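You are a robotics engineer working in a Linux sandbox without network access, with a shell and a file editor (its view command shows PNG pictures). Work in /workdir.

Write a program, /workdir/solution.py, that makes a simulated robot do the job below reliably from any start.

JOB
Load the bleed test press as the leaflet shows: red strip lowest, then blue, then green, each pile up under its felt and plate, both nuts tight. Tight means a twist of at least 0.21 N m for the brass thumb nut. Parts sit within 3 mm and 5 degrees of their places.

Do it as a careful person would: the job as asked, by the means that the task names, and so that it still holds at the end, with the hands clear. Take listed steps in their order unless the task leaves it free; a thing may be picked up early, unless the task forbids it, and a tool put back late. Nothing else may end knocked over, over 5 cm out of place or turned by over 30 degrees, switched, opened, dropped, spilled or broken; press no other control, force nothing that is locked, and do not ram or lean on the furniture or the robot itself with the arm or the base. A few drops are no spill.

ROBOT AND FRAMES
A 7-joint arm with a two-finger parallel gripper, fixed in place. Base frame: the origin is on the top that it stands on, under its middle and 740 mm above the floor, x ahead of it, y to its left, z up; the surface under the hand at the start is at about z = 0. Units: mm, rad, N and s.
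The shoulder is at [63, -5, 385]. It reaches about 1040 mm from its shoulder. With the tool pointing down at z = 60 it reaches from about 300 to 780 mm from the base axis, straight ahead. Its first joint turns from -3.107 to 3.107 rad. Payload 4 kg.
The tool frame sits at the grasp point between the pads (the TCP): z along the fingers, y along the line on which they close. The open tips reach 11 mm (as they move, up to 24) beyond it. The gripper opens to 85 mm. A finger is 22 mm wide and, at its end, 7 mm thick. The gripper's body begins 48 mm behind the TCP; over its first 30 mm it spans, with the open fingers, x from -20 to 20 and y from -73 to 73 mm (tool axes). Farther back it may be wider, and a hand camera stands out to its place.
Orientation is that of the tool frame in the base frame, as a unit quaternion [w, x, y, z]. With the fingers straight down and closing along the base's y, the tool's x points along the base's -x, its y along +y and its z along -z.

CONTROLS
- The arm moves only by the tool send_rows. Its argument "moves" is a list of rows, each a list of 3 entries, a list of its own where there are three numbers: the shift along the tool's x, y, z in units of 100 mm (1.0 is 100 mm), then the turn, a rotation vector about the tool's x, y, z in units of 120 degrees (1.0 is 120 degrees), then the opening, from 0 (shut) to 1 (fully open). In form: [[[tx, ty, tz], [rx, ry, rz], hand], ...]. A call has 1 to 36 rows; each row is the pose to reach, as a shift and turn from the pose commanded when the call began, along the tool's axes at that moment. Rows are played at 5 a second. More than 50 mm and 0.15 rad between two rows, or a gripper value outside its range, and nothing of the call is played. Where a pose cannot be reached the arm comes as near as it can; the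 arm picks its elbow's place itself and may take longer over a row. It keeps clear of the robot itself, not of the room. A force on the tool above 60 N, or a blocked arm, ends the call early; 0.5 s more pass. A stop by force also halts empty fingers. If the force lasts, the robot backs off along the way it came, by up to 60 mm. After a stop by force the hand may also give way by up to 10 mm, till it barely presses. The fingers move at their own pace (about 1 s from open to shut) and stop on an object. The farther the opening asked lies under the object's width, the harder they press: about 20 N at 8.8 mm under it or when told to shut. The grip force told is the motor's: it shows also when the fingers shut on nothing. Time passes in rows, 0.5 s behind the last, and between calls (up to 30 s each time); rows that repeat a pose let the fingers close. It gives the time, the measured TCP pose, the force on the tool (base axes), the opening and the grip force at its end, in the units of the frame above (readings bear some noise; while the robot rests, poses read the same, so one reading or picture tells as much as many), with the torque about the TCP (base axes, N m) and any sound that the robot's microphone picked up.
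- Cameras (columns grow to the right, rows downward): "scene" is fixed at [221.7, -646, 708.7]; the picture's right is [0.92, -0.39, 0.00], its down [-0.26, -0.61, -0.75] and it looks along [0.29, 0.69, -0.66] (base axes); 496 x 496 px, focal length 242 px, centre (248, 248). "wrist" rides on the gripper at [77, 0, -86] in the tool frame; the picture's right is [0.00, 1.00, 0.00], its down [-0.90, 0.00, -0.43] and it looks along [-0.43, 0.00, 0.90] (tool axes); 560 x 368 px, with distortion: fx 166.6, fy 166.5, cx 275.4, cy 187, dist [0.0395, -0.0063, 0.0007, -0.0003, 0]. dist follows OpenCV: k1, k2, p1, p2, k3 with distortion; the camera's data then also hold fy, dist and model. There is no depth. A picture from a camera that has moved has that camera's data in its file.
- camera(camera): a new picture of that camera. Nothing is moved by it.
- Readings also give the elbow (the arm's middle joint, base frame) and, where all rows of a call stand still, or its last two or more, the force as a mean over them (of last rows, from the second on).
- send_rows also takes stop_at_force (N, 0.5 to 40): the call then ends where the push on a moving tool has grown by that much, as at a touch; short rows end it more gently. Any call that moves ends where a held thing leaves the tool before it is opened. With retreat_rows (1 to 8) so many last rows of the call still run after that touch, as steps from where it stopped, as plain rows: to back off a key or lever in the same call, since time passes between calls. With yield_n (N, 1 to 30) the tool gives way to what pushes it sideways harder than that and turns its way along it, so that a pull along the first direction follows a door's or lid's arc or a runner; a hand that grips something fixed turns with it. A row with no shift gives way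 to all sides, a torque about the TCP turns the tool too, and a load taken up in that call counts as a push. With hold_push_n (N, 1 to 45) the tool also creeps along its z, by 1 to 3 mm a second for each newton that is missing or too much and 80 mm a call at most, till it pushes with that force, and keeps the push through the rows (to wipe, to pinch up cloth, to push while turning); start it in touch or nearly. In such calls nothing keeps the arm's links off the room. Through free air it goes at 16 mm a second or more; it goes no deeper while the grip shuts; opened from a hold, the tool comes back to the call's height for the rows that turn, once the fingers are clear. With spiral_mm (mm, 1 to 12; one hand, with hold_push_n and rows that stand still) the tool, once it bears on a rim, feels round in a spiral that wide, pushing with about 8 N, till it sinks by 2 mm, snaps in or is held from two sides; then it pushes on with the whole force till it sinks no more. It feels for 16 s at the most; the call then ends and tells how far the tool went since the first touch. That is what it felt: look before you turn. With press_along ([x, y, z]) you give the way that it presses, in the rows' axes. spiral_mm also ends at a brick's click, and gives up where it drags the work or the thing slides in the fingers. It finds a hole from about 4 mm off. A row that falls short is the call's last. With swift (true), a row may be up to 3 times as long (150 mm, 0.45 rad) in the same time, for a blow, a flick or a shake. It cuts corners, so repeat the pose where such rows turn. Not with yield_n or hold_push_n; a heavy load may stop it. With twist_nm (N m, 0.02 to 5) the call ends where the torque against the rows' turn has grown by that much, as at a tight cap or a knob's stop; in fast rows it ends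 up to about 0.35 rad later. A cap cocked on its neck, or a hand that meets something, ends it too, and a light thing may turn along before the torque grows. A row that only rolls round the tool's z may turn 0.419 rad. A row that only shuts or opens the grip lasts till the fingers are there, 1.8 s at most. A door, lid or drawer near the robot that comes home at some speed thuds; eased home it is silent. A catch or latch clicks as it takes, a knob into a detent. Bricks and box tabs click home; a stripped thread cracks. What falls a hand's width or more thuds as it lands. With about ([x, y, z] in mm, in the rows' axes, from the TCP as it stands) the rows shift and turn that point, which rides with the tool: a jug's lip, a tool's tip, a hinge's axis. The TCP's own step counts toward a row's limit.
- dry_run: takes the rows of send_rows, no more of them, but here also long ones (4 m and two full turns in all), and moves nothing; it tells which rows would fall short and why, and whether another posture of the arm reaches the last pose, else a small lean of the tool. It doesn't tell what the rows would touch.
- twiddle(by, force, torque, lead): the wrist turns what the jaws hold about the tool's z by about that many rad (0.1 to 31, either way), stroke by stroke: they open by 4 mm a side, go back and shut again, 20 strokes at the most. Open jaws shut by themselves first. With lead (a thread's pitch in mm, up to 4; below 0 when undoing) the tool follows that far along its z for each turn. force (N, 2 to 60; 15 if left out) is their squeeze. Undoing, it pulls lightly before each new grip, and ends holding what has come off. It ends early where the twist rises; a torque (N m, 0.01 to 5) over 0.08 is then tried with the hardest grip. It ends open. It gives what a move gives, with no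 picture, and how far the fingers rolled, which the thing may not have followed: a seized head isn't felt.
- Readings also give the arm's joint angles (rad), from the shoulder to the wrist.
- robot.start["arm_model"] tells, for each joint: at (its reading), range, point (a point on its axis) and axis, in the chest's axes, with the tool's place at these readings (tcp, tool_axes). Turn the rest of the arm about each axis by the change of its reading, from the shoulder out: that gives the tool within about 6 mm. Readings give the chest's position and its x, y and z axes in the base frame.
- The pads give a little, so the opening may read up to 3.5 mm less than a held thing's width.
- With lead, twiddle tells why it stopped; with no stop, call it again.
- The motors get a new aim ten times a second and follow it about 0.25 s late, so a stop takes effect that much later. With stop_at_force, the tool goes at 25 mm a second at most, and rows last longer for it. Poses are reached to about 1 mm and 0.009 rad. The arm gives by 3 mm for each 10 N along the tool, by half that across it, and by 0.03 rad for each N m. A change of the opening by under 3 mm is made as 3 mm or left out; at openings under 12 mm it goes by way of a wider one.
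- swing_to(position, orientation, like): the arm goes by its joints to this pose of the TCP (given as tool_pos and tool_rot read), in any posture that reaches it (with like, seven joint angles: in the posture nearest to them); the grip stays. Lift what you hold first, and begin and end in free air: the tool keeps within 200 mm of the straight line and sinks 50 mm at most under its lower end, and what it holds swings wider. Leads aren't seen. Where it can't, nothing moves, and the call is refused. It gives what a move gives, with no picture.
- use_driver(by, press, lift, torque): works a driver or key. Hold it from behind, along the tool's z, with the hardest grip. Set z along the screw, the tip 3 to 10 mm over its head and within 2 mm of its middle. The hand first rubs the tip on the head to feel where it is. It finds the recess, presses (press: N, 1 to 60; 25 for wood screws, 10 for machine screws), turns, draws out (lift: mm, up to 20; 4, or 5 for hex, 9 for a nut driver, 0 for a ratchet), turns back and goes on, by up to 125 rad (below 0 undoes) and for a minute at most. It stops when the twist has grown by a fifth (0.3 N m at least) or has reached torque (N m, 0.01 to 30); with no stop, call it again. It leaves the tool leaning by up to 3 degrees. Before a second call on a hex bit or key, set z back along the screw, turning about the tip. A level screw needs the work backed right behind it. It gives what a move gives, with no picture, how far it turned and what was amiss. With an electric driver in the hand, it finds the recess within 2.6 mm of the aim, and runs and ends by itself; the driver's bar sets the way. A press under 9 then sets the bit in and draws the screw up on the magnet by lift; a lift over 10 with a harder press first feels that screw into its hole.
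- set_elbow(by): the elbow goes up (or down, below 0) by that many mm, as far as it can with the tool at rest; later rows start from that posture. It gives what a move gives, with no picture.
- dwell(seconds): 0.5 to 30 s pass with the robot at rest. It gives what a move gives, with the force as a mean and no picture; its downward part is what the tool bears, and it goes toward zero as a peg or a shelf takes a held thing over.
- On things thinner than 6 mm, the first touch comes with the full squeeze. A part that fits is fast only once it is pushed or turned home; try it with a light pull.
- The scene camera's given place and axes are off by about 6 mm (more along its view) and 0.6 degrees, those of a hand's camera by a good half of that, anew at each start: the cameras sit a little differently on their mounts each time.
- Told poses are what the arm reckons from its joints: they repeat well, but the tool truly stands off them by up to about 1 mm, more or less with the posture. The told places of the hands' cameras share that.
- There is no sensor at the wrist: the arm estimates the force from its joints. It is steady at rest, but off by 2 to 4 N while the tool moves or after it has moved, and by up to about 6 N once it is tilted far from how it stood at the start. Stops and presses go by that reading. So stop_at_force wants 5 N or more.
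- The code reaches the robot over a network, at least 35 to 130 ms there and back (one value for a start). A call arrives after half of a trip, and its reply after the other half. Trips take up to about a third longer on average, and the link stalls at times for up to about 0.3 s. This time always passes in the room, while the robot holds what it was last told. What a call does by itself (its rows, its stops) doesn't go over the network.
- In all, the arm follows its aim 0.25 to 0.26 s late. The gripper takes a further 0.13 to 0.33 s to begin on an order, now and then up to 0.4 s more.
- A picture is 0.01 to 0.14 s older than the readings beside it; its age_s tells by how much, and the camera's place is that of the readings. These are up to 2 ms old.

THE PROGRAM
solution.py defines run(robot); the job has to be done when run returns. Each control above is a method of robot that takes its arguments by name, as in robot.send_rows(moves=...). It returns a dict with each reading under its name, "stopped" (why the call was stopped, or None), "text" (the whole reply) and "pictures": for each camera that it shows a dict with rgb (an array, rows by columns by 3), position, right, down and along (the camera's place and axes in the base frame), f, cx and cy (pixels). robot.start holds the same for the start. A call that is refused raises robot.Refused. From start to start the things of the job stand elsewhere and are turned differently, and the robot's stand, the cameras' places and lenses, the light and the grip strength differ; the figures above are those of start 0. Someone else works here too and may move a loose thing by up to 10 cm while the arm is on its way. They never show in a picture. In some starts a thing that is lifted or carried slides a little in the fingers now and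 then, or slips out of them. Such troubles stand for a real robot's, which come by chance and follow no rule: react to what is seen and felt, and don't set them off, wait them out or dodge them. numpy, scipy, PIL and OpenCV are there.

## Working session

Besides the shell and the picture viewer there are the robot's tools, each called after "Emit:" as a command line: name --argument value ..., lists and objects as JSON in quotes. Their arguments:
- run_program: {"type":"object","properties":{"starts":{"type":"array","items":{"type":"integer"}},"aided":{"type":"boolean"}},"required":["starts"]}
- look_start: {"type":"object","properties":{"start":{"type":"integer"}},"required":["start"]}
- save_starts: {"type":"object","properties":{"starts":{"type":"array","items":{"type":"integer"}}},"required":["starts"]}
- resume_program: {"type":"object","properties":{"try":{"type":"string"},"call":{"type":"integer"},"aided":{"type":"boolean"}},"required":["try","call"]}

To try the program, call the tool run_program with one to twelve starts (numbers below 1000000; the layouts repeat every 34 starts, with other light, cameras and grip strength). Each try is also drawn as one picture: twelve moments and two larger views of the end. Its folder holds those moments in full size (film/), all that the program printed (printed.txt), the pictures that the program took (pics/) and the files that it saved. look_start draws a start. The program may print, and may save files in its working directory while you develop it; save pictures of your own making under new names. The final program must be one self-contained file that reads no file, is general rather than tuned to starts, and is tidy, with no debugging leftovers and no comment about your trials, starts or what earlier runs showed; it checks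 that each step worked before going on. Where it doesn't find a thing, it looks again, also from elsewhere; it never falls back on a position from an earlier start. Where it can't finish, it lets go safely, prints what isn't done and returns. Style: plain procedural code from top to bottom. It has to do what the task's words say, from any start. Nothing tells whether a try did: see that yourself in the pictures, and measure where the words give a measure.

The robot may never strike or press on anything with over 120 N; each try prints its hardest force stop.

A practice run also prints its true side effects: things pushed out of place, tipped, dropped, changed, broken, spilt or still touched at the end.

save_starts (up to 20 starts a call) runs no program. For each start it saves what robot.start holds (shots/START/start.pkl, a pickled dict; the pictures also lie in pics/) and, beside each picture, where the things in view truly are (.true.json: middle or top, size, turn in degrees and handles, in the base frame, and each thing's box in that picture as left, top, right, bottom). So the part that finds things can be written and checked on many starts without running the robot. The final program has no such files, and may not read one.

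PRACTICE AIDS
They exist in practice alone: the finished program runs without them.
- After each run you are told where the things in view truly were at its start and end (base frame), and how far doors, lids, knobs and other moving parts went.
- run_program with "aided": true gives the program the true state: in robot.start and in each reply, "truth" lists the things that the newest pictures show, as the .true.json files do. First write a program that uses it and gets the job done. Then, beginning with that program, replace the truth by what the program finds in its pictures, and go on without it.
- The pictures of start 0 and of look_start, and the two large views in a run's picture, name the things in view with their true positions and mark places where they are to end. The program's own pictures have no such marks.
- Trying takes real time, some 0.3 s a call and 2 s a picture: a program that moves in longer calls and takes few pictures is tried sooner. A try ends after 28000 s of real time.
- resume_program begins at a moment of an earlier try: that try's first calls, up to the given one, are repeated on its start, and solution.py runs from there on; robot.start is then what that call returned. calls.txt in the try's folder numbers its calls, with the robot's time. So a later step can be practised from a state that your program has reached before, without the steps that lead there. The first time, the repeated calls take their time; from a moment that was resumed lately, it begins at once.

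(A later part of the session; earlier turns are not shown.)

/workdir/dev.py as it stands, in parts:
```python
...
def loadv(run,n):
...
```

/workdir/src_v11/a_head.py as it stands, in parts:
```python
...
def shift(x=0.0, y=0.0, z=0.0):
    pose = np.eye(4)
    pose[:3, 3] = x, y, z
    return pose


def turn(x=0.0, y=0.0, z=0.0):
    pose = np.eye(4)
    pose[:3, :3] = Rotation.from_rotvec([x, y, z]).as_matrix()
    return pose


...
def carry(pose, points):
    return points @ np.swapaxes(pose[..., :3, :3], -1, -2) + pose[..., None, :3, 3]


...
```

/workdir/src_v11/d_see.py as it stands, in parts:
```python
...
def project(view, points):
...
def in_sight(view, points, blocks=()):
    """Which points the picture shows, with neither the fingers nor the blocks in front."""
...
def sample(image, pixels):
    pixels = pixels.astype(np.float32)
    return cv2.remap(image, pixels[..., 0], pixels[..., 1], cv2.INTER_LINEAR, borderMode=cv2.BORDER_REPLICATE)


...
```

View /workdir/pics/a.png

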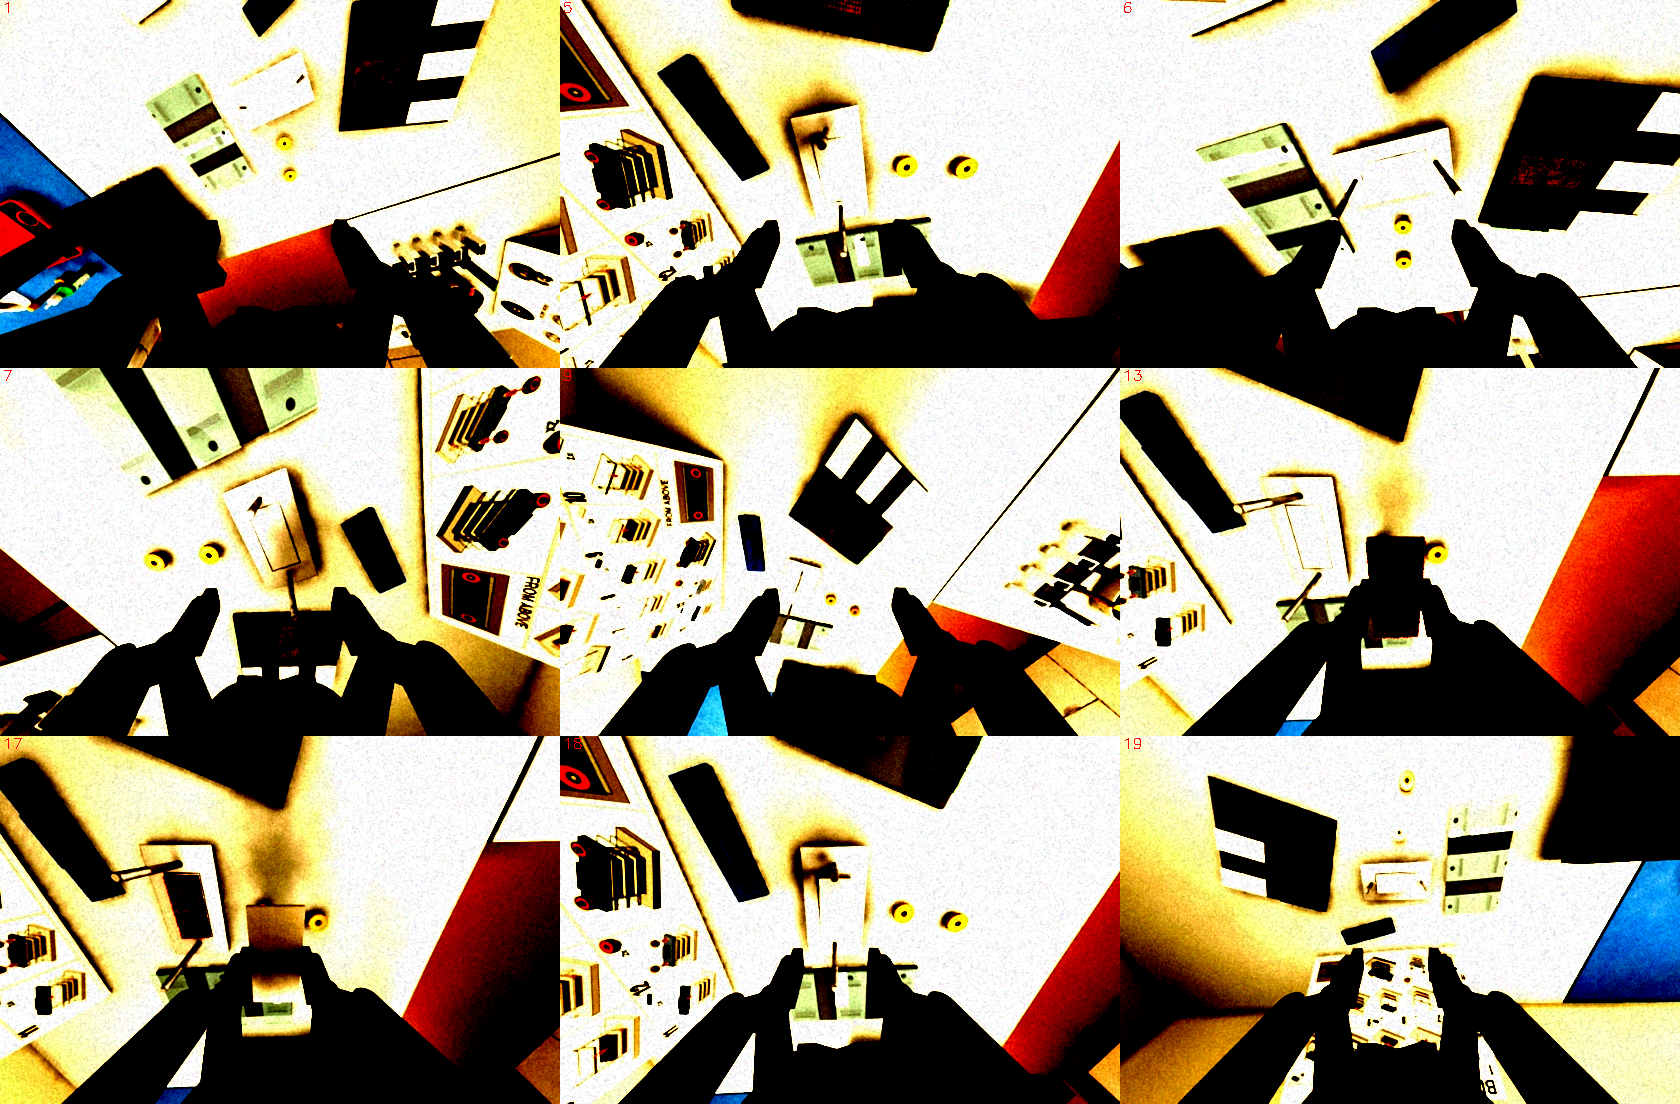

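```bash
cd /workdir && cat > t55.py <<'EOF'
from dev import *
import dev
run=(45,135)
raws=[loadv(run,n) for n in range(19)]
for v in raws[:11]:
    rgb=v.raw.astype(np.float32); light=rgb.mean(-1); ok=rgb.max(-1)<248
    for sel in (ok&(light>=np.median(light[ok])), ok&(light>=0.8*np.median(light[light>=np.median(light)]))):
        t=np.median(rgb[sel]/light[sel,None],0); print(v.n,sel.mean().round(2),((t[1]-t[0])/3).round(3),((t[2]-t[1])/3).round(3),end=' | ')
    p=[shift(*t['centre'][:2],17)@turn(z=np.radians(t['yaw'])) for t in v.truth if 'plate' in t['name'] and 'clear' in t['name']]
    for q in p:
        pts=carry(q,np.array([(x,y,5) for x in (-40,0,40) for y in (-15,0,15)]))
        if in_sight(v,pts).all(): print(np.median(sample(v.raw,project(v,pts)[None])[0],0),end=' ')
    print()
print([(t['name'],t['centre'],t['yaw']) for t in raws[1].truth])
EOF
python3 t55.py
```

```text
0 0.23 -0.036 -0.056 | 0 0.07 -0.024 -0.048 | [254. 254. 253.] [253. 253. 251.] 
1 0.22 -0.022 -0.038 | 1 0.05 0.0 -0.026 | [245. 247. 226.] [246. 250. 232.] [240. 247. 222.] 
2 0.2 -0.039 -0.051 | 2 0.02 -0.02 -0.043 | [253. 254. 252.] [254. 254. 239.] 
3 0.19 -0.024 -0.04 | 3 0.05 -0.024 -0.051 | [253. 254. 251.] [254. 254. 252.] [254. 254. 251.] 
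4 0.18 -0.014 -0.03 | 4 0.03 -0.021 -0.044 | [255. 255. 254.] [255. 255. 255.] 
5 0.19 -0.027 -0.045 | 5 0.03 -0.021 -0.045 | [238. 243. 218.] 
6 0.21 -0.016 -0.028 | 6 0.02 -0.016 -0.041 | [250. 255. 230.] 
7 0.21 -0.023 -0.045 | 7 0.06 -0.02 -0.047 | 
8 0.19 -0.034 -0.049 | 8 0.02 -0.02 -0.042 | 
9 0.16 -0.025 -0.048 | 9 0.03 -0.023 -0.047 | [253. 253. 238.] 
10 0.2 -0.018 -0.034 | 10 0.05 0.055 0.036 | [254. 253. 253.] [252. 254. 237.] [246. 246. 224.] 
[('red carpet strip', [631.0, 204.0, 23.0], -19.0), ('white felt pad', [723.0, 90.0, 19.0], -19.0), ('clear press plate', [250.0, 131.0, 20.0], 2.0), ('blue carpet strip', [656.0, 278.0, 23.0], -19.0), ('white felt pad', [748.0, 164.0, 19.0], -19.0), ('clear press plate', [246.0, 221.0, 20.0], 2.0), ('green carpet strip', [606.0, 130.0, 23.0], -19.0), ('white felt pad', [773.0, 238.0, 19.0], -19.0), ('clear press plate', [242.0, 311.0, 20.0], 2.0), ('blue pressure bar', [512.0, 384.0, 13.0], -165.0), ('brass thumb nut', [403.0, 68.0, 8.0], -73.0), ('brass thumb nut', [420.0, 149.0, 8.0], -42.0), ('bleed test press', [430.0, 250.0, 55.0], 0.0), ('plate board', [246.0, 221.0, 9.0], 2.0), ('specimen board', [689.0, 184.0, 9.0], -19.0)]
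```

```bash
cd /workdir && ls && cat build.sh && wc -l src/*.py && diff -rq src src_v11
```

```text
build.sh
d0.npy
dev.py
devlib.py
drops.py
e1.py
e2.py
e3.py
eyes.pkl
good_032_dev.py
hold.pkl
kin0.py
lay.py
m1.py
m2.py
mkres.py
mkres2.py
mont.py
nuts.py
pics
rel.py
runs
shots
solution.py
src
src_v1
src_v10
src_v11
src_v2
src_v3
src_v4
src_v5
src_v6
src_v7
src_v8
src_v9
start0
strayfits.pkl
strays.pkl
sv.py
t1.py
t10.py
t11.py
t12.py
t13.py
t14.py
t15.py
t16.py
t17.py
t18.py
t19.py
t2.py
t20.py
t21.py
t22.py
t23.py
t24.py
t25.py
t26.py
t27.py
t28.py
t29.py
t3.py
t30.py
t31.py
t32.py
t33.py
t34.py
t35.py
t36.py
t37.py
t38.py
t39.py
t4.py
t40.py
t41.py
t42.py
t43.py
t44.py
t45.py
t46.py
t47.py
t48.py
t49.py
t5.py
t50.py
t51.py
t52.py
t53.py
t54.py
t55.py
t6.py
t7.py
t8.py
t9.py
tab.py
tints.pkl
tplan.py
tr.py
vis0.py
x1.py
x2.py
x3.py
x4.py
x5.py
x6.py
x7.py
x8.py
#!/bin/bash
cd /workdir; if [ "$1" = final ]; then cat src/[a-y]_*.py > solution.py; else cat src/[a-z]_*.py > solution.py; fi; python3 -c "import ast;ast.parse(open('/workdir/solution.py').read())"; wc -l solution.py
  109 src/a_head.py
  162 src/b_arm.py
   93 src/c_move.py
  148 src/d_see.py
  191 src/d_tfit.py
  150 src/e_plan.py
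  572 src/f_steps.py
   75 src/z_debug.py
 1500 total
```

```bash
cd /workdir && cat src/a_head.py src/b_arm.py src/c_move.py
```

```text
"""Load the bleed test press: strip, felt and plate three times, then the bar, then both nuts.

Lengths are in mm and angles in rad. A pose is a 4 x 4 matrix in the base frame. The frame of a
part lies in the middle of its underside, with x along its length and z up.
"""
from itertools import product
from types import SimpleNamespace as Record

import cv2
import numpy as np
from scipy.ndimage import gaussian_filter1d, map_coordinates
from scipy.optimize import least_squares
from scipy.spatial.transform import Rotation

BOARD, RAILS = 8, 17  # the heights of the boards, and of the rails on them that the flat parts lie on
# size: outer measures. width: what the jaws hold. tip: height of the finger tips over the underside.
# rest: height of the underside where the thing is laid out. holes: the x and z of each. rim: length, width
# and height of the top's edge as pictures show it. foot: height of the edge that they show at a near side.
STRIP = dict(size=(90, 40, 11), width=40, tip=-1.5, rest=RAILS, holes=(), rim=(88, 38.5, 10.3), foot=0.5)
KINDS = {
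    "red strip": Record(**STRIP),
    "blue strip": Record(**STRIP),
    "green strip": Record(**STRIP),
    "backing": Record(**{**STRIP, "rim": STRIP["size"]}),  # a strip that has fallen on its pile
    "felt": Record(size=(90, 40, 4), width=40, tip=-4, rest=RAILS, holes=(), rim=(90, 39.5, 4), foot=1.5),
    "plate": Record(size=(140, 56, 5), width=56, tip=-6.5, rest=RAILS, holes=((-58, 2), (58, 2)), rim=(140, 55.4, 5), foot=0),
    "bar": Record(size=(144, 44, 10), width=14, tip=11.5, rest=0, holes=((-58, 10), (58, 10)), rim=(144, 43.6, 10), foot=0),
    "flange": Record(size=(144, 44, 44), width=10, tip=34.5),  # an overturned bar, taken as if it stood on its lower edge
    "nut": Record(size=(28, 28, 16), width=28, tip=3, rest=0, holes=((0, 16),), rim=(27.4, 27.4, 16), foot=7.5),
    "press": Record(size=(160, 85, 18), rest=0, rim=(158, 83.4, 18)),
}
STACK = ["red strip", "felt", "plate", "blue strip", "felt", "plate", "green strip", "felt", "plate", "bar"]
POST_X, POST_TOP, SHANK_TOP = 58.0, 110.0, 76.0  # the posts are a little thicker below their threads
THREAD, PITCH = 7.0, 1.25  # a nut drops on its post till it is THREAD over the bar
# The ways in which a nut comes to rest: the tilt of its axis in degrees, and how high the middle of its head then is.
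NUT_RESTS = {0: 11.0, 41: 12.9, 90: 14.0, 180: 5.0}
# The cylinders that draw a nut seen from its head and from its collar: the radius, heights and shade of each.
NUT_FROM_HEAD = ((7, (0, 6), 0.7), (14, (6, 16), 0.7), (14, (16,), 1), (3.8, (16,), 0.2))
NUT_FROM_COLLAR = ((14, (6, 16), 0.7), (14, (6,), 1), (7, (0, 6), 0.5), (7, (0,), 1), (4.8, (0,), 0.2))
STROKE = 1.59  # the hand's roll in one stroke on a nut
# The twists (N m) that seat the nuts, tighten them and prove them, each with the most rounds that it is given.
TWISTS = ((0.26, 12), (0.33, 1), (0.26, 10))
TRAVEL_Z, BESIDE = 132.0, 118.0  # how high a part is carried, and how far from the press it is looked at
LEAFLET_LEAN = np.radians(25)
# The lower drawings on the leaflet: the place of each along it and up it, its width and its height.
DRAWINGS = [(-161, 48, 50, 50), (-80, 45, 48, 44), (20, 52, 72, 64), (141, 50, 110, 60)] + [(79 * k, 131, 52, 40) for k in range(-2, 3)]
PRESS_MARK = (94.6, 44.2, 18)  # the rectangle drawn on the press
FINGER = (9.8, -9.5, 42.3, 50.4, 9.4)  # an open finger's front, rear, inner and outer side and tip
DEGREES = np.array([1, 1, 1] + [np.pi / 180] * 3)

job = Record()


# ---------------------------------------------------------------- poses

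def shift(x=0.0, y=0.0, z=0.0):
    pose = np.eye(4)
    pose[:3, 3] = x, y, z
    return pose


def turn(x=0.0, y=0.0, z=0.0):
    pose = np.eye(4)
    pose[:3, :3] = Rotation.from_rotvec([x, y, z]).as_matrix()
    return pose


def nudge(sixes):
    """The pose for a shift and a turn vector, or the poses for rows of them."""
    poses = np.zeros(np.shape(sixes)[:-1] + (4, 4))
    poses[..., :3, :3] = Rotation.from_rotvec(sixes[..., 3:]).as_matrix()
    poses[..., :3, 3], poses[..., 3, 3] = sixes[..., :3], 1
    return poses


def six_of(pose):
    return np.r_[pose[:3, 3], Rotation.from_matrix(pose[:3, :3]).as_rotvec()]


def carry(pose, points):
    return points @ np.swapaxes(pose[..., :3, :3], -1, -2) + pose[..., None, :3, 3]


def yaw_of(pose):
    return np.arctan2(pose[..., 1, 0], pose[..., 0, 0])


def wrap(angle, period=2 * np.pi):
    return (angle + period / 2) % period - period / 2


def apart(a, b):
    return np.hypot(*(a[:2, 3] - b[:2, 3]))


def distance(a, b):
    return np.linalg.norm(a[:3, 3] - b[:3, 3])


inv = np.linalg.inv
DOWN = turn(x=np.pi)
HALF_TURN = turn(z=np.pi)
PILE_DOWN = shift(z=STRIP["size"][2]) @ DOWN
FLANGE = shift(0, -22, 5) @ turn(x=-np.pi / 2)
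# A backing or a flange about to topple, seen from where the strip or the bar will lie.
TOPPLING = {"backing": shift(44, 0, 46.3) @ turn(y=np.radians(-105)), "flange": shift(0, 26, 3.5) @ turn(x=np.radians(40))}
NO_LOAD = np.zeros((0, 4))


# ---------------------------------------------------------------- the arm and the room

def read_arm_model(start):
    model = start["arm_model"]
    chest = shift(*start["chest position"])
    chest[:3, :3] = np.transpose(start["chest axes"])
    tool = shift(*model["tcp"])
    tool[:3, :3] = Rotation.from_matrix(np.transpose(model["tool_axes"])).as_matrix()
    axes = np.array(model["axis"]) @ chest[:3, :3].T
    return Record(at=np.array(model["at"]), limits=np.array(model["range"]), tool=chest @ tool,
                  points=carry(chest, np.array(model["point"])), axes=axes / np.linalg.norm(axes, axis=1)[:, None])


def forward(joints):
    """Tool poses, joint points and joint axes for rows of joint angles."""
    arm = job.arm
    pose = np.tile(np.eye(4), (len(joints), 1, 1))
    points, axes = [], []
    for point, axis, angle in zip(arm.points, arm.axes, (joints - arm.at).T):
        points.append(pose[:, :3, :3] @ point + pose[:, :3, 3])
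        axes.append(pose[:, :3, :3] @ axis)
        link = np.tile(np.eye(4), (len(joints), 1, 1))
        link[:, :3, :3] = Rotation.from_rotvec(angle[:, None] * axis).as_matrix()
        link[:, :3, 3] = point - link[:, :3, :3] @ point
        pose = pose @ link
    return pose @ arm.tool, np.stack(points, 1), np.stack(axes, 1)


def inverse(poses, joints=None):
    """Joint angles for tool poses, and which are safely in reach.

    They follow on from the given angles; with none given, the elbow is up and the wrist untwisted.
    """
    low, high = (job.arm.limits + np.outer([0.1, 0.1, 0.1, 0.0, 0.1, 0.1, 0.2], [1, -1])).T
    low[3], high[3] = 0.3, high[3] - 0.05
    pull, steps = np.zeros(7), 10
    if joints is None:
        wrist = poses[:, :3, 3] - 310 * poses[:, :3, 2] - job.arm.points[0]
        joints = np.tile([0.0, 0.6, 0.0, 1.7, 0.0, 0.7, 0.0], (len(poses), 1))
        joints[:, 0] = np.arctan2(wrist[:, 1], wrist[:, 0])
        joints[:, 6] = wrap(yaw_of(poses) - joints[:, 0])
        pull[[2, 4]], steps = (0.5, 0.15), 22
    for step in range(steps):
        joints = np.clip(joints, low, high)
        tool, points, axes = forward(joints)
        error = np.c_[(poses[:, :3, 3] - tool[:, :3, 3]) / 300,
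                      Rotation.from_matrix(poses[:, :3, :3] @ np.swapaxes(tool[:, :3, :3], 1, 2)).as_rotvec()]
        gain = np.concatenate([np.cross(axes, tool[:, None, :3, 3] - points) / 300, axes], 2)
        drift = -pull * joints * (step < 14)
        error -= np.einsum("nij,ni->nj", gain, drift)
        damped = np.swapaxes(gain, 1, 2) @ gain + 0.003 * np.eye(6)
        change = drift + (gain @ np.linalg.solve(damped, error[..., None]))[..., 0]
        joints = joints + np.clip(change, -0.4, 0.4)
    return joints, np.linalg.norm(error, axis=1) < 0.003


def tip_reach(opening):
    """How far the finger tips stand out beyond the TCP."""
    return np.interp(opening, [0, 12.5, 28.5, 40.6, 56.6, 68.2, 85], [24.1, 24.4, 23.8, 22.5, 19.7, 16.8, 10.9])


def hand_balls(opening):
    """The hand as balls (x, y, z, radius) in the tool frame."""
    tip, half = tip_reach(opening), opening / 2
    side = [(x, half + 3.5, tip - back, 4) for x in (-7, 0, 7) for back in (4, 13, 22, 31)]
    side += [(0, half + 14, tip - 48, 16), (0, half + 25, tip - 55, 14), (0, half / 2 + 43, -55, 16),
             (0, 57, -70, 17), (0, 20, -68, 20), (-46, 10, -100, 20), (58, 25, -175, 25)]
    middle = [(0, 0, -68, 20), (84, 0, -101, 24), (55, 0, -115, 20), (0, 0, -112, 41), (0, 0, -155, 47),
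              (0, 0, -205, 47), (0, 0, -255, 47)]
    return np.vstack([side, np.array(side) * [1, -1, 1, 1], middle])


def load_balls(kind, grasp):
    """A held part as balls in the tool frame."""
    length, width, _ = KINDS[kind].size
    rim = [(x * (length / 2 - 3), y * (width / 2 - 3), 3) for x in np.linspace(-1, 1, 9) for y in (-1, 0, 1)]
    return np.c_[carry(inv(grasp), np.array(rim)), np.ones(len(rim))]


def block(pose, length, width, low, high):
    return pose @ shift(z=(low + high) / 2), np.array([length, width, high - low]) / 2


def fixed_blocks():
    """The robot's stand and the leaflet."""
    blocks = [block(shift(20, 46), 206, 348, 68, 102), block(shift(60), 90, 90, 100, 430),
              block(shift(-47, 167), 60, 60, 100, 1500)]
    blocks += [block(turn(z=k * np.pi / 6), 212, 58, 0, 70) for k in range(6)]
    if job.leaflet is not None:
        blocks.append(block(job.leaflet @ turn(x=-LEAFLET_LEAN) @ shift(y=60), 460, 130, 0, 305))
    return blocks


def post_blocks():
    return [block(job.press @ shift(x), 9, 9, 0, POST_TOP) for x in (-POST_X, POST_X)]


def press_blocks():
    """The press with what lies in it."""
    if job.press is None:
        return []
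    nuts = [block(job.press @ shift(x), 28, 28, 0, POST_TOP + 2) for x in job.nutted]
    rib = [block(job.press, 58, 14, 0, job.level + 16)] if job.stacked == len(STACK) else []
    return [block(job.press, 160, 85, 0, 12), block(job.press, 144, 56, 0, job.level - 19)] + post_blocks() + nuts + rib


def part_block(kind, pose, margin=0.0):
    length, width, height = KINDS[kind].size
    return block(pose, length + 2 * margin, width + 2 * margin, 0, height + 16 * (kind == "bar"))


def bed_blocks(part):
    """The piece of board and the two rails under a part that is laid out on them."""
    length, width, _ = KINDS[part.kind].size
    rails = [block(part.pose @ shift(side * 0.275 * length), 7, 0.7 * width, -RAILS, 0) for side in (-1, 1)]
    return rails + [block(part.pose, min(length + 16, 130), width + 20, -RAILS, BOARD - RAILS)]


def loose_blocks(height, but=None):
    """The parts that still lie about, and those of the boards, the rails and the press that stand above a height."""
    beds = [(pose, half) for pose, half in job.beds + [block(job.press, 166, 91, 0, 18)] if pose[2, 3] + half[2] > height + 3]
    return beds + [part_block(part.kind, part.pose) for part in job.parts if part is not but]


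def gaps(centres, radii, blocks):
    """For each row of balls, the least distance to the blocks."""
    least = np.full(len(centres), np.inf)
    for pose, half in blocks:
        out = np.abs(carry(inv(pose), centres)) - half
        distance = np.linalg.norm(np.maximum(out, 0), axis=-1) + np.minimum(out.max(-1), 0)
        least = np.minimum(least, (distance - radii).min(-1))
    return least


def clearance(joints, balls, blocks):
    """For each posture, the least distance of the arm, the hand and its load from the room."""
    tool, points, _ = forward(joints)
    links = [points[:, a] + part * (points[:, b] - points[:, a])
             for a, b, parts in ((1, 3, (0.4, 0.6, 0.8)), (3, 5, (0, 0.25, 0.5, 0.75, 1))) for part in parts]
    return np.minimum(gaps(np.stack(links, 1), 48, blocks), gaps(carry(tool, balls[:, :3]), balls[:, 3], blocks))


def rate_paths(paths, *pairs):
    """A cost for each path of tool poses (infinite where it can't be taken) and the posture at its start.

    Each pair gives balls in the tool frame and the blocks of which they have to keep clear.
    """
    paths = np.array(paths)
    first, able = inverse(paths[:, 0])
    joints, least, strain = first, np.full(len(paths), np.inf), np.zeros(len(paths))
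    for k in range(paths.shape[1]):
        following, reached = inverse(paths[:, k], joints)
        able &= reached
        between = np.linspace(joints, following, 4)[1:, able].reshape(-1, 7)
        for balls, blocks in pairs if able.any() else ():
            least[able] = np.minimum(least[able], clearance(between, balls, blocks).reshape(3, -1).min(0))
        joints = following
        strain = np.maximum(strain, np.abs(joints[:, [2, 4, 6]]) ** 2 @ [3.0, 1.0, 1.0]
                            + 40 * np.maximum(0.6 - joints[:, 3], 0) + 60 * np.maximum(joints[:, 3] - 2.4, 0))
    return np.where(able & (least > 1.5), strain + 1.5 * np.maximum(12 - least, 0), np.inf), first


# ---------------------------------------------------------------- moving

def note(reply):
    """Keep the readings of a reply; tell whether its call ran to the end."""
    job.tool = shift(*reply["tool_pos"])
    job.tool[:3, :3] = Rotation.from_quat(np.roll(reply["tool_rot"], -1)).as_matrix()
    job.joints = np.array(reply["joint angles"])
    job.opening = reply["opening"]
    return not reply["stopped"]


def play(sixes, **options):
    rows = [[list(six[:3] / 100), list(six[3:] / np.radians(120)), job.jaws / 85] for six in sixes]
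    return note(job.robot.send_rows(moves=rows, **options))


def set_jaws(opening):
    job.jaws = min(opening, 85)
    play(np.zeros((3, 6)))


def move(*poses, step=30, **options):
    """Go in straight lines through tool poses; tell whether the last was reached."""
    sixes = [np.zeros(6)]
    for pose in poses:
        six = six_of(inv(job.tool) @ pose)
        change = six - sixes[-1]
        count = max(np.linalg.norm(change[:3]) / step, np.linalg.norm(change[3:]) / 0.1, 1)
        sixes += list(np.linspace(sixes[-1], six, int(np.ceil(count)) + 1)[1:])
    if len(sixes) > 37:
        return move(*poses, step=1.3 * step, **options)
    return play(sixes[1:], **options) and distance(job.tool, poses[-1]) < 5


def feel_to(pose, step, force):
    """Go gently down to a tool pose; tell whether it was reached. A touch counts when it comes twice at one place."""
    left, opening = np.inf, job.opening
    for extra in (0, 3, 3, 3):
        if extra:
            move(shift(z=2) @ job.tool)
        if move(pose, step=step, stop_at_force=force + extra):
            return True
        before, left = left, distance(job.tool, pose)
        if left > before - 1.2 or job.opening < opening - 3:
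            break
    return False


def settle(pose, within=0.3):
    """Work off what the arm has fallen short of a pose."""
    for _ in range(4):
        error = six_of(inv(job.tool) @ pose)
        if apart(job.tool, pose) + 30 * np.linalg.norm(error[3:]) < within + 0.1 and abs(error[2]) < 0.7:
            return
        move(pose)


def rise(height=TRAVEL_Z + 25):
    if job.tool[2, 3] < height:
        move(shift(z=height - job.tool[2, 3]) @ job.tool)


def travel(pose, joints=None, load=NO_LOAD):
    """Swing through free air to a tool pose, by way of a higher one where the direct swing comes too near to something."""
    balls = np.vstack([hand_balls(job.opening), load])
    blocks = fixed_blocks() + press_blocks() + [block(shift(), 4000, 4000, 0, 70)]
    if joints is None:
        (joints,), (able,) = inverse(pose[None])
        if not able or clearance(joints[None], balls, blocks)[0] < 5:
            return False
    halfway = (job.joints + joints) / 2
    vias = np.repeat(forward(halfway[None])[0], 6, 0)
    middle = (job.tool[:3, 3] + pose[:3, 3]) / 2
    inward = [*(job.centre[:2] - middle[:2]), 0]
    vias[:, :3, 3] = [middle + np.multiply(part, inward) + [0, 0, up] for up in (20, 90, 180) for part in (0, 0.6)]
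    routes = [[]] + [[(via, posture)] for via, posture, able in zip(vias, *inverse(vias, np.tile(halfway, (6, 1)))) if able]
    enough = min(20, clearance(np.array([job.joints, joints]), balls, blocks).min() - 2)

    def room(route):
        postures = np.array([job.joints] + [posture for _, posture in route] + [joints])
        return min(enough, clearance(np.linspace(postures[:-1], postures[1:], 24).reshape(-1, 7), balls, blocks).min())

    for target, posture in max(routes, key=room) + [(pose, joints)]:
        quaternion = np.roll(Rotation.from_matrix(target[:3, :3]).as_quat(), 1)
        try:
            done = note(job.robot.swing_to(position=list(target[:3, 3]), orientation=list(quaternion), like=list(posture)))
        except job.robot.Refused:
            done = move(target)
        if not done:
            return False
    return distance(job.tool, pose) < 8
```

```bash
cd /workdir && cat src/d_see.py src/d_tfit.py
```

```text
# ---------------------------------------------------------------- pictures

def seat_of(picture):
    pose = shift(*picture["position"])
    pose[:3, :3] = Rotation.from_matrix(np.c_[picture["right"], picture["down"], picture["along"]]).as_matrix()
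    return pose


def as_view(picture, on_hand):
    """A picture with its camera, scaled to the table's colour as that camera has shown it so far.

    The hand's camera goes by the tool's pose.
    """
    rgb = picture["rgb"][..., :3].astype(np.float32)
    light = rgb.mean(-1)
    bright = light >= np.median(light)
    job.tints[on_hand].append(np.median(rgb[bright] / light[bright, None], axis=0))
    rgb /= np.median(light[bright]) * np.median(job.tints[on_hand], axis=0)
    return Record(rgb=rgb, on_hand=on_hand, pose=job.tool if on_hand else seat_of(picture),
                  opening=job.opening if on_hand else None, centre=np.array([picture["cx"], picture["cy"]]),
                  focal=np.array([picture["f"], picture.get("fy", picture["f"])]), dist=picture.get("dist", np.zeros(5)))


def look(camera="wrist"):
    return as_view(job.robot.camera(camera=camera)["pictures"][camera], camera == "wrist")


def camera_pose(view):
    return view.pose @ job.eye if view.on_hand else view.pose


def project(view, points):
    local = carry(inv(camera_pose(view)), points)
    x, y = np.moveaxis(np.clip(local[..., :2] / np.maximum(local[..., 2:], 1e-3), -2.5, 2.5), -1, 0)
    k1, k2, p1, p2, k3 = view.dist
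    r2 = x * x + y * y
    gain = 1 + r2 * (k1 + r2 * (k2 + r2 * k3))
    bent = [x * gain + 2 * p1 * x * y + p2 * (r2 + 2 * x * x), y * gain + p1 * (r2 + 2 * y * y) + 2 * p2 * x * y]
    return np.stack(bent, -1) * view.focal + view.centre


def in_sight(view, points, blocks=()):
    """Which points the picture shows, with neither the fingers nor the blocks in front."""
    pixels = project(view, points)
    seen = np.all((pixels > 4) & (pixels < np.array(view.rgb.shape[1::-1]) - 5), -1)
    if view.opening is not None:
        tip, half = tip_reach(view.opening), min(view.opening / 2, 28)
        front, left, right, palm = project(view, carry(view.pose, np.array(
            [(14, 0, tip), (-11, 1 - half, tip), (-11, half - 1, tip), (20, 0, -56)])))
        across, down = np.moveaxis(pixels, -1, 0)
        seen &= (down < front[1]) | (down < palm[1]) & (across > left[0]) & (across < right[0])
    for pose, half in blocks:
        start = carry(inv(pose), camera_pose(view)[None, :3, 3])
        way = carry(inv(pose), points) - start + 1e-9
        one, other = (-half - start) / way, (half - start) / way
        seen &= np.maximum(np.minimum(one, other).max(-1), 0) > np.minimum(np.maximum(one, other).min(-1), 1)
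    return seen


def sample(image, pixels):
    pixels = pixels.astype(np.float32)
    return cv2.remap(image, pixels[..., 0], pixels[..., 1], cv2.INTER_LINEAR, borderMode=cv2.BORDER_REPLICATE)


def ramp(value, low, high):
    return np.clip((value - low) / (high - low), 0, 1)


def likeness(kind, rgb):
    """How well colours suit a kind of thing, from 0 to 1."""
    light = rgb.mean(-1)
    red, green, blue = np.moveaxis(rgb / (3 * light[..., None] + 0.1), -1, 0)
    if kind == "red strip":
        return ramp(red - np.maximum(green, blue), 0.04, 0.14)
    if kind == "green strip":
        return ramp(green - np.maximum(red, blue), 0.015, 0.06)
    if kind in ("blue strip", "bar"):
        return ramp(blue - np.maximum(red, green), 0.04, 0.09)
    if kind == "backing":
        return ramp(red - blue, 0.06, 0.11) * ramp(red - green, 0.12, 0.09) * ramp(green - blue, 0.16, 0.12)
    if kind == "nut":
        return ramp(np.minimum(red, green) - blue, 0.04, 0.11)
    if kind == "plate":
        return ramp(green - red, 0.012, 0.026) * ramp(blue - green, 0.06, 0.04) * ramp(light, 0.4, 0.55)
    if kind == "fingers":
        return ramp(light, 0.8, 0.5)
    return ramp(light, 0.55, 0.8) * ramp(np.abs(green - red), 0.03, 0.018) * ramp(np.abs(blue - red), 0.08, 0.05)


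# ---------------------------------------------------------------- finding things roughly

def from_above(views, kind, centre, span, height, blocks):
    """Maps, in 2 mm cells of a level plane, of the likeness to a kind and of the direction of edges."""
    steps = np.arange(-span, span + 1, 2.0)
    points = np.stack(np.broadcast_arrays(centre[0] + steps, centre[1] + steps[:, None], height), -1)
    weight = np.full(points.shape[:2], 1e-3)
    total = np.multiply.outer([likeness(kind, np.ones(3)), 0, 0], weight)  # what no view shows counts as bare table
    for view in views:
        rgb = sample(view.rgb, project(view, points))
        seen = in_sight(view, points[::3, ::3], blocks).astype(np.float32)
        seen = cv2.resize(seen, rgb.shape[:2]) / np.sum((points - camera_pose(view)[:3, 3]) ** 2, -1) * 1e6
        dx, dy = (cv2.Sobel(rgb, -1, *order) / 8 for order in ((1, 0), (0, 1)))
        xx, yy, xy = (cv2.GaussianBlur((a * b).sum(-1), (0, 0), 0.8) for a, b in ((dx, dx), (dy, dy), (dx, dy)))
        energy = xx + yy + 0.001
        total = total + seen * np.array([likeness(kind, rgb), (xx - yy) / energy, 2 * xy / energy])
        weight = weight + seen
    return points, (total / weight).astype(np.float32)


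def match(maps, kind, yaw):
    """How well a thing at this yaw suits each cell.

    That asks for its colour inside, edges on its outline and, unless it is as pale as the table, another colour around.
    """
    length, width = KINDS[kind].rim[:2]
    steps = np.arange(-(length // 4 + 12), length // 4 + 13) * 2.0
    u = np.abs(steps * np.cos(yaw) + steps[:, None] * np.sin(yaw))
    v = np.abs(steps[:, None] * np.cos(yaw) - steps * np.sin(yaw))
    out = np.hypot(u, v) - length / 2 if kind == "nut" else np.maximum(u - length / 2, v - width / 2)
    inside, around = out < -1, (out > 1) & (out < 8)
    colour = inside / inside.sum() - around / around.sum() * (kind not in ("press", "felt"))
    colour = cv2.filter2D(maps[0], -1, colour)
    if kind == "nut":
        return colour
    outline = 0
    for a, b, _ in [KINDS[kind].rim] + [PRESS_MARK] * (kind == "press"):
        outline = outline + 1.5 * ramp(np.abs(u - a / 2), 3, 0) * (v < b / 2) - ramp(np.abs(v - b / 2), 3, 0) * (u < a / 2)
    edges = cv2.filter2D(np.cos(2 * yaw) * maps[1] + np.sin(2 * yaw) * maps[2], -1, outline / np.abs(outline).sum())
    return {"press": edges * (0.5 + 0.5 * colour), "felt": edges * colour}.get(kind, colour * (0.6 + 0.4 * edges))


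def spot(views, kind, centre, span, underside, blocks=(), count=1):
    """The best places for a kind of thing around a centre, as (score, pose)."""
    length, width, height = KINDS[kind].size
    points, maps = from_above(views, kind, centre, span + length // 2 + 10, underside + height, blocks)
    yaws = [0.0] if kind == "nut" else np.radians(np.arange(0, 180, 4))
    scores = np.array([match(maps, kind, yaw) for yaw in yaws])
    best = np.where(np.linalg.norm(points[..., :2] - centre[:2], axis=-1) <= span, scores.max(0), -1)
    found = []
    for _ in range(count):
        cell = np.unravel_index(np.argmax(best), best.shape)
        pose = shift(*points[cell][:2], underside) @ turn(z=yaws[np.argmax(scores[:, cell[0], cell[1]])])
        found.append((best[cell], pose))
        local = np.abs(carry(inv(pose), points))
        best[(local[..., 0] < 0.9 * length) & (local[..., 1] < 0.9 * width)] = -1
    return found


# ---------------------------------------------------------------- measuring things closely
# An outline is a table of points and their directions; it runs clockwise round a thing, seen from above.

def line(start, end, count, margin=0.08):
    way = np.subtract(end, start)
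    return np.array([np.r_[start + part * way, way / np.linalg.norm(way)] for part in np.linspace(margin, 1 - margin, count)])


def rectangle(length, width, z):
    corners = [(x * length / 2, y * width / 2, z) for x, y in ((-1, 1), (1, 1), (1, -1), (-1, -1), (-1, 1))]
    return np.vstack([line(start, end, count) for start, end, count in zip(corners, corners[1:], (12, 8, 12, 8))])


def circle(x, z, radius, count, sense=1):
    angles = np.arange(count) * 2 * np.pi / count
    return np.array([(x + radius * c, radius * s, z, sense * s, -sense * c, 0) for c, s in zip(np.cos(angles), np.sin(angles))])


def finger_outline():
    """The edges of the fully open finger tips, in the tool frame."""
    front, rear, inner, outer, tip = FINGER
    corners = [(rear, inner, tip - 32), (rear, inner, tip), (front, inner, tip), (front, outer, tip), (front, outer, tip - 10)]
    one = np.vstack([line(start, end, count, 0.25) for start, end, count in zip(corners, corners[1:], (6, 5, 6, 3))])
    return np.vstack([one, one * [1, -1, 1, -1, 1, -1]])


def outline(kind, camera):
    """A thing's rim as seen from a point of its frame, and the holes or drawn lines within it."""
    if kind == "fingers":
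        return finger_outline(), []
    spec = KINDS[kind]
    if kind == "press":
        return rectangle(*spec.rim), [rectangle(*PRESS_MARK)] * (not job.stacked)
    rows, lower = (circle(0, z, length / 2, 24) if kind == "nut" else rectangle(length, width, z)
                   for length, width, z in (spec.rim, (*spec.size[:2], spec.foot)))
    facing = np.cross(rows[:, 3:], camera - rows[:, :3])[:, 2] > 0
    rows[facing] = lower[facing]
    return rows, [circle(x, z, 4.4, 10, -1) for x, z in spec.holes]


def edges_in(view, kind, pose, blocks):
    """The points of a thing's outline that a view shows, with their outward normals in the picture."""
    rim, within = outline(kind, (inv(pose) @ camera_pose(view))[:3, 3])
    rows = np.vstack([rim] + within)
    points = carry(pose, rows[:, :3])
    seen = in_sight(view, points, blocks)
    along = project(view, carry(pose, rows[:, :3] + 0.1 * rows[:, 3:])) - project(view, points)
    across = along[:, ::-1] * [1, -1] / (np.linalg.norm(along, axis=1)[:, None] + 1e-9)
    sides = np.round(np.arctan2(rows[:, 4], rows[:, 3]) / (np.pi / 2)) % 4
    return Record(view=view, kind=kind, points=rows[seen, :3], across=across[seen], sides=sides[seen],
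                  on_rim=(np.arange(len(rows)) < len(rim))[seen])


def seek_edges(edges, pose, reach):
    """Near each point of an outline, note the pixel of the clearest edge, best one at which the thing's colour ends."""
    pixels, across = project(edges.view, carry(pose, edges.points)), edges.across
    offsets = np.arange(-reach - 2.5, reach + 2.6, 0.25)
    normal = pixels[:, None] + offsets[:, None] * across[:, None]
    profile = np.mean([sample(edges.view.rgb, normal + k * (across[:, ::-1] * [1, -1])[:, None]) for k in (-1.5, -0.5, 0.5, 1.5)], 0)
    step = 4 * np.linalg.norm(gaussian_filter1d(profile, 2.4, axis=1, order=1), axis=-1)
    ridge = 16 * gaussian_filter1d(profile.mean(-1), 3, axis=1, order=2)
    strength = np.where(edges.on_rim[:, None] | (edges.kind != "press"), step, ridge)
    alike = likeness(edges.kind, profile)
    ending = np.maximum(alike[:, 2:-18] - alike[:, 18:-2], 0) * (edges.kind != "press")
    before, at, after = strength[:, 9:-11], strength[:, 10:-10], strength[:, 11:-9]
    peaks = (at >= before) & (at >= after) & (at > 0.012)
    best = np.arange(len(at)), np.argmax(peaks * at * (0.4 + ending), 1)
    between = 0.125 * (before - after)[best] / np.minimum((before - 2 * at + after)[best], -1e-9)
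    edges.found, edges.coloured = peaks[best], alike[:, :8].max(1) > 0.2
    edges.pixels = pixels + ((offsets[10:-10][best[1]] + between) * edges.found)[:, None] * across


def misfit(edges, pose):
    off = np.sum((project(edges.view, carry(pose, edges.points)) - edges.pixels) * edges.across, 1)
    return np.where(edges.found, off, 2.0)


def fit(views, kind, pose, slack, blocks=(), reaches=(3, 2, 1.5), fingers=None):
    """Fit a thing's outline to the edges in the views.

    slack is how far each of its three shifts and three turns (degrees) may be off. With a view of the fingers,
    the hand camera's seat is fitted as well. share is the part of the ends, or of the sides, that lies on edges;
    merit is less than that where a side lacks the thing's colour.
    """
    scale = np.r_[slack, np.array([4, 4, 6, 0.3, 0.3, 0.3]) * (fingers is not None)] * np.tile(DEGREES, 2)
    free, values, eye = scale > 0, np.zeros(12), job.eye
    for reach in reaches:
        outlines = [edges_in(view, kind, pose @ nudge(values[:6]), blocks) for view in views]
        outlines = [edges for edges in outlines if len(edges.points)]
        for edges in outlines:
            seek_edges(edges, pose @ nudge(values[:6]), reach)
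        if sum(edges.found.sum() for edges in outlines) < 8:
            return Record(pose=pose, share=0.0, merit=0.0)
        hand = [] if fingers is None else [edges_in(fingers, "fingers", np.eye(4), ())] * 4
        for edges in hand:
            seek_edges(edges, np.eye(4), reach)

        def errors(guess):
            values[free] = guess * scale[free]
            job.eye = eye @ nudge(values[6:])
            now = pose @ nudge(values[:6])
            return np.concatenate([misfit(edges, now) for edges in outlines] + [misfit(edges, np.eye(4)) for edges in hand])

        def cost(guess):
            error = errors(guess) / 0.55
            return np.r_[np.sign(error) * np.sqrt(np.log1p(error ** 2)), guess]

        error = errors(least_squares(cost, values[free] / scale[free]).x)
    sides, on_rim, coloured = (np.concatenate([getattr(edges, name) for edges in outlines]) for name in ("sides", "on_rim", "coloured"))
    close = np.abs(error[:len(sides)]) < 0.9
    share = min(close[sides % 2 == k].sum() / max(np.sum(sides % 2 == k), 4) for k in (0, 1))
    colour = min([1.0] + [1.5 * coloured[group].mean() for group in ((sides == k) & on_rim for k in range(4)) if group.sum() > 3])
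    return Record(pose=pose @ nudge(values[:6]), share=share, merit=share * colour)


def best_outline(views, kind, pose, spread, blocks=()):
    """Of many poses spread about a given one, close in on that whose outline lies best on the views' edges."""
    outlines = [edges for edges in (edges_in(view, kind, pose, blocks) for view in views) if len(edges.points)]
    if not outlines:
        return pose
    random = np.random.default_rng(0)
    sixes = random.normal(size=(3000, 6)) * spread * DEGREES
    for blur in (1.6, 1.4, 1.2, 1.0, 0.8, 0.8):
        poses, score = pose @ nudge(sixes), -1.2 * np.log1p(np.sum((sixes / (spread * DEGREES + 1e-9)) ** 2, 1) / 2)
        for edges in outlines:
            soft = cv2.GaussianBlur(edges.view.rgb, (0, 0), blur)
            alike = cv2.GaussianBlur(likeness(kind, edges.view.rgb), (0, 0), blur)
            pixels, step = project(edges.view, carry(poses, edges.points)), blur * edges.across
            slope = np.linalg.norm(sample(soft, pixels + step / 2) - sample(soft, pixels - step / 2), axis=-1)
            ending = sample(alike, pixels - step) - sample(alike, pixels + step)
            score = score + (slope / (slope + 0.04) + 0.8 * ending) @ (1.0 + 0.5 * (edges.sides % 2))
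        best = sixes[np.argsort(-score)[:25]]
        scatter = random.normal(size=(800, 25)) @ (best - best.mean(0)) / 8 + random.normal(size=(800, 6)) * spread * DEGREES * (blur - 0.7) / 3
        sixes = np.vstack([best, np.repeat(best, 32, 0) + scatter])
    return pose @ nudge(best[0])


def match_nut(view, pose):
    """How well the edges of a nut, drawn at a pose, match those in a view, and the pixel of its head's middle."""
    camera, middle = camera_pose(view), project(view, carry(pose, np.array([[0, 0, NUT_RESTS[0]]])))[0]
    zoom = 3 * distance(camera, pose) / view.focal[0]
    rgb = cv2.warpAffine(view.rgb, np.c_[zoom * np.eye(2), 80 - zoom * middle], (160, 160), flags=cv2.INTER_CUBIC)
    brass = likeness("nut", rgb) * np.sqrt(np.abs(rgb[..., 0]))
    drawing = np.zeros((116, 116), np.float32)
    for radius, heights, shade in NUT_FROM_HEAD if (inv(pose) @ camera)[2, 3] > NUT_RESTS[0] else NUT_FROM_COLLAR:
        pixels = project(view, carry(pose, np.vstack([circle(0, z, radius, 24)[:, :3] for z in heights])))
        cv2.fillConvexPoly(drawing, cv2.convexHull(np.int32(zoom * (pixels - middle) + 58.5)), shade)
    images = brass / (np.percentile(brass[50:110, 50:110], 80) + 0.01), cv2.GaussianBlur(drawing, (0, 0), 0.7 * zoom)
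    slopes = [(cv2.Sobel(image, -1, 1, 0) ** 2 + cv2.Sobel(image, -1, 0, 1) ** 2) * zoom ** 2 for image in images]
    scores = cv2.matchTemplate(*(np.float32(slope / (slope + 0.4)) for slope in slopes), cv2.TM_CCOEFF_NORMED)
    _, score, _, place = cv2.minMaxLoc(scores)
    return score, middle + np.subtract(place, 22) / zoom


def fit_nut(views, head):
    """The pose of a nut that stands, leans, or lies on its rim or head, with the middle of its head near a point."""
    ways = [(tilt, turn(z=yaw) @ turn(y=np.radians(tilt)) @ shift(z=-NUT_RESTS[0]))
            for tilt in NUT_RESTS for yaw in np.radians(range(0, 360 if tilt % 180 else 1, 10))]
    tilt, way = max(ways, key=lambda found: sum(match_nut(view, shift(*head) @ found[1])[0] for view in views))
    pixels = np.array([match_nut(view, shift(*head) @ way)[1] for view in views])
    x, y, z = least_squares(lambda point: np.ravel([project(view, point[None])[0] for view in views] - pixels), head, loss="cauchy").x
    return shift(x, y, z if z > NUT_RESTS[tilt] + 3 else NUT_RESTS[tilt]) @ way


def find_leaflet(views):
    """The foot of the leaflet: it leans back beside the press, in the plane that shows its drawings."""
    along, up = np.arange(-450, 451, 6.0), np.arange(6, 190, 6.0)[:, None]
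    sheet = np.stack(np.broadcast_arrays(along, 0, up), -1)
    lights = [cv2.GaussianBlur(np.minimum(view.rgb.mean(-1), 1.3), (0, 0), 1.2) for view in views]

    def contrast(light, seen):
        mean = cv2.GaussianBlur(light * seen, (0, 0), 4) / (cv2.GaussianBlur(seen, (0, 0), 4) + 1e-6)
        return np.float32(np.tanh(6 * (light - mean)) * seen)

    ink = np.any([(np.abs(along - x) < width / 2) & (np.abs(up - z) < height / 2) for x, z, width, height in DRAWINGS], 0)
    pattern = contrast(1.0 - 0.3 * ink, np.ones(ink.shape))[:, np.abs(along) < 210]

    def best_along(foot):
        points = carry(foot @ turn(x=-LEAFLET_LEAN), sheet)
        seen = np.array([in_sight(view, points) for view in views], float)
        light = np.sum(seen * [sample(light, project(view, points)) for view, light in zip(views, lights)], 0)
        scores = cv2.matchTemplate(contrast(light / (seen.sum(0) + 1e-6), seen.max(0)), pattern, cv2.TM_CCORR)[0]
        return scores.max(), foot @ shift(6 * (np.argmax(scores) - len(scores) // 2))

    feet = [job.press @ turn(z=side) @ shift(y=y) @ turn(z=np.radians(yaw))
            for side in (0, np.pi) for y in range(120, 321, 10) for yaw in range(-15, 16, 5)]
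    foot = max(map(best_along, feet), key=lambda found: found[0])[1]
    feet = [foot @ shift(y=y) @ turn(z=np.radians(yaw)) for y in range(-9, 10, 3) for yaw in range(-4, 5)]
    return max(map(best_along, feet), key=lambda found: found[0])[1]
```

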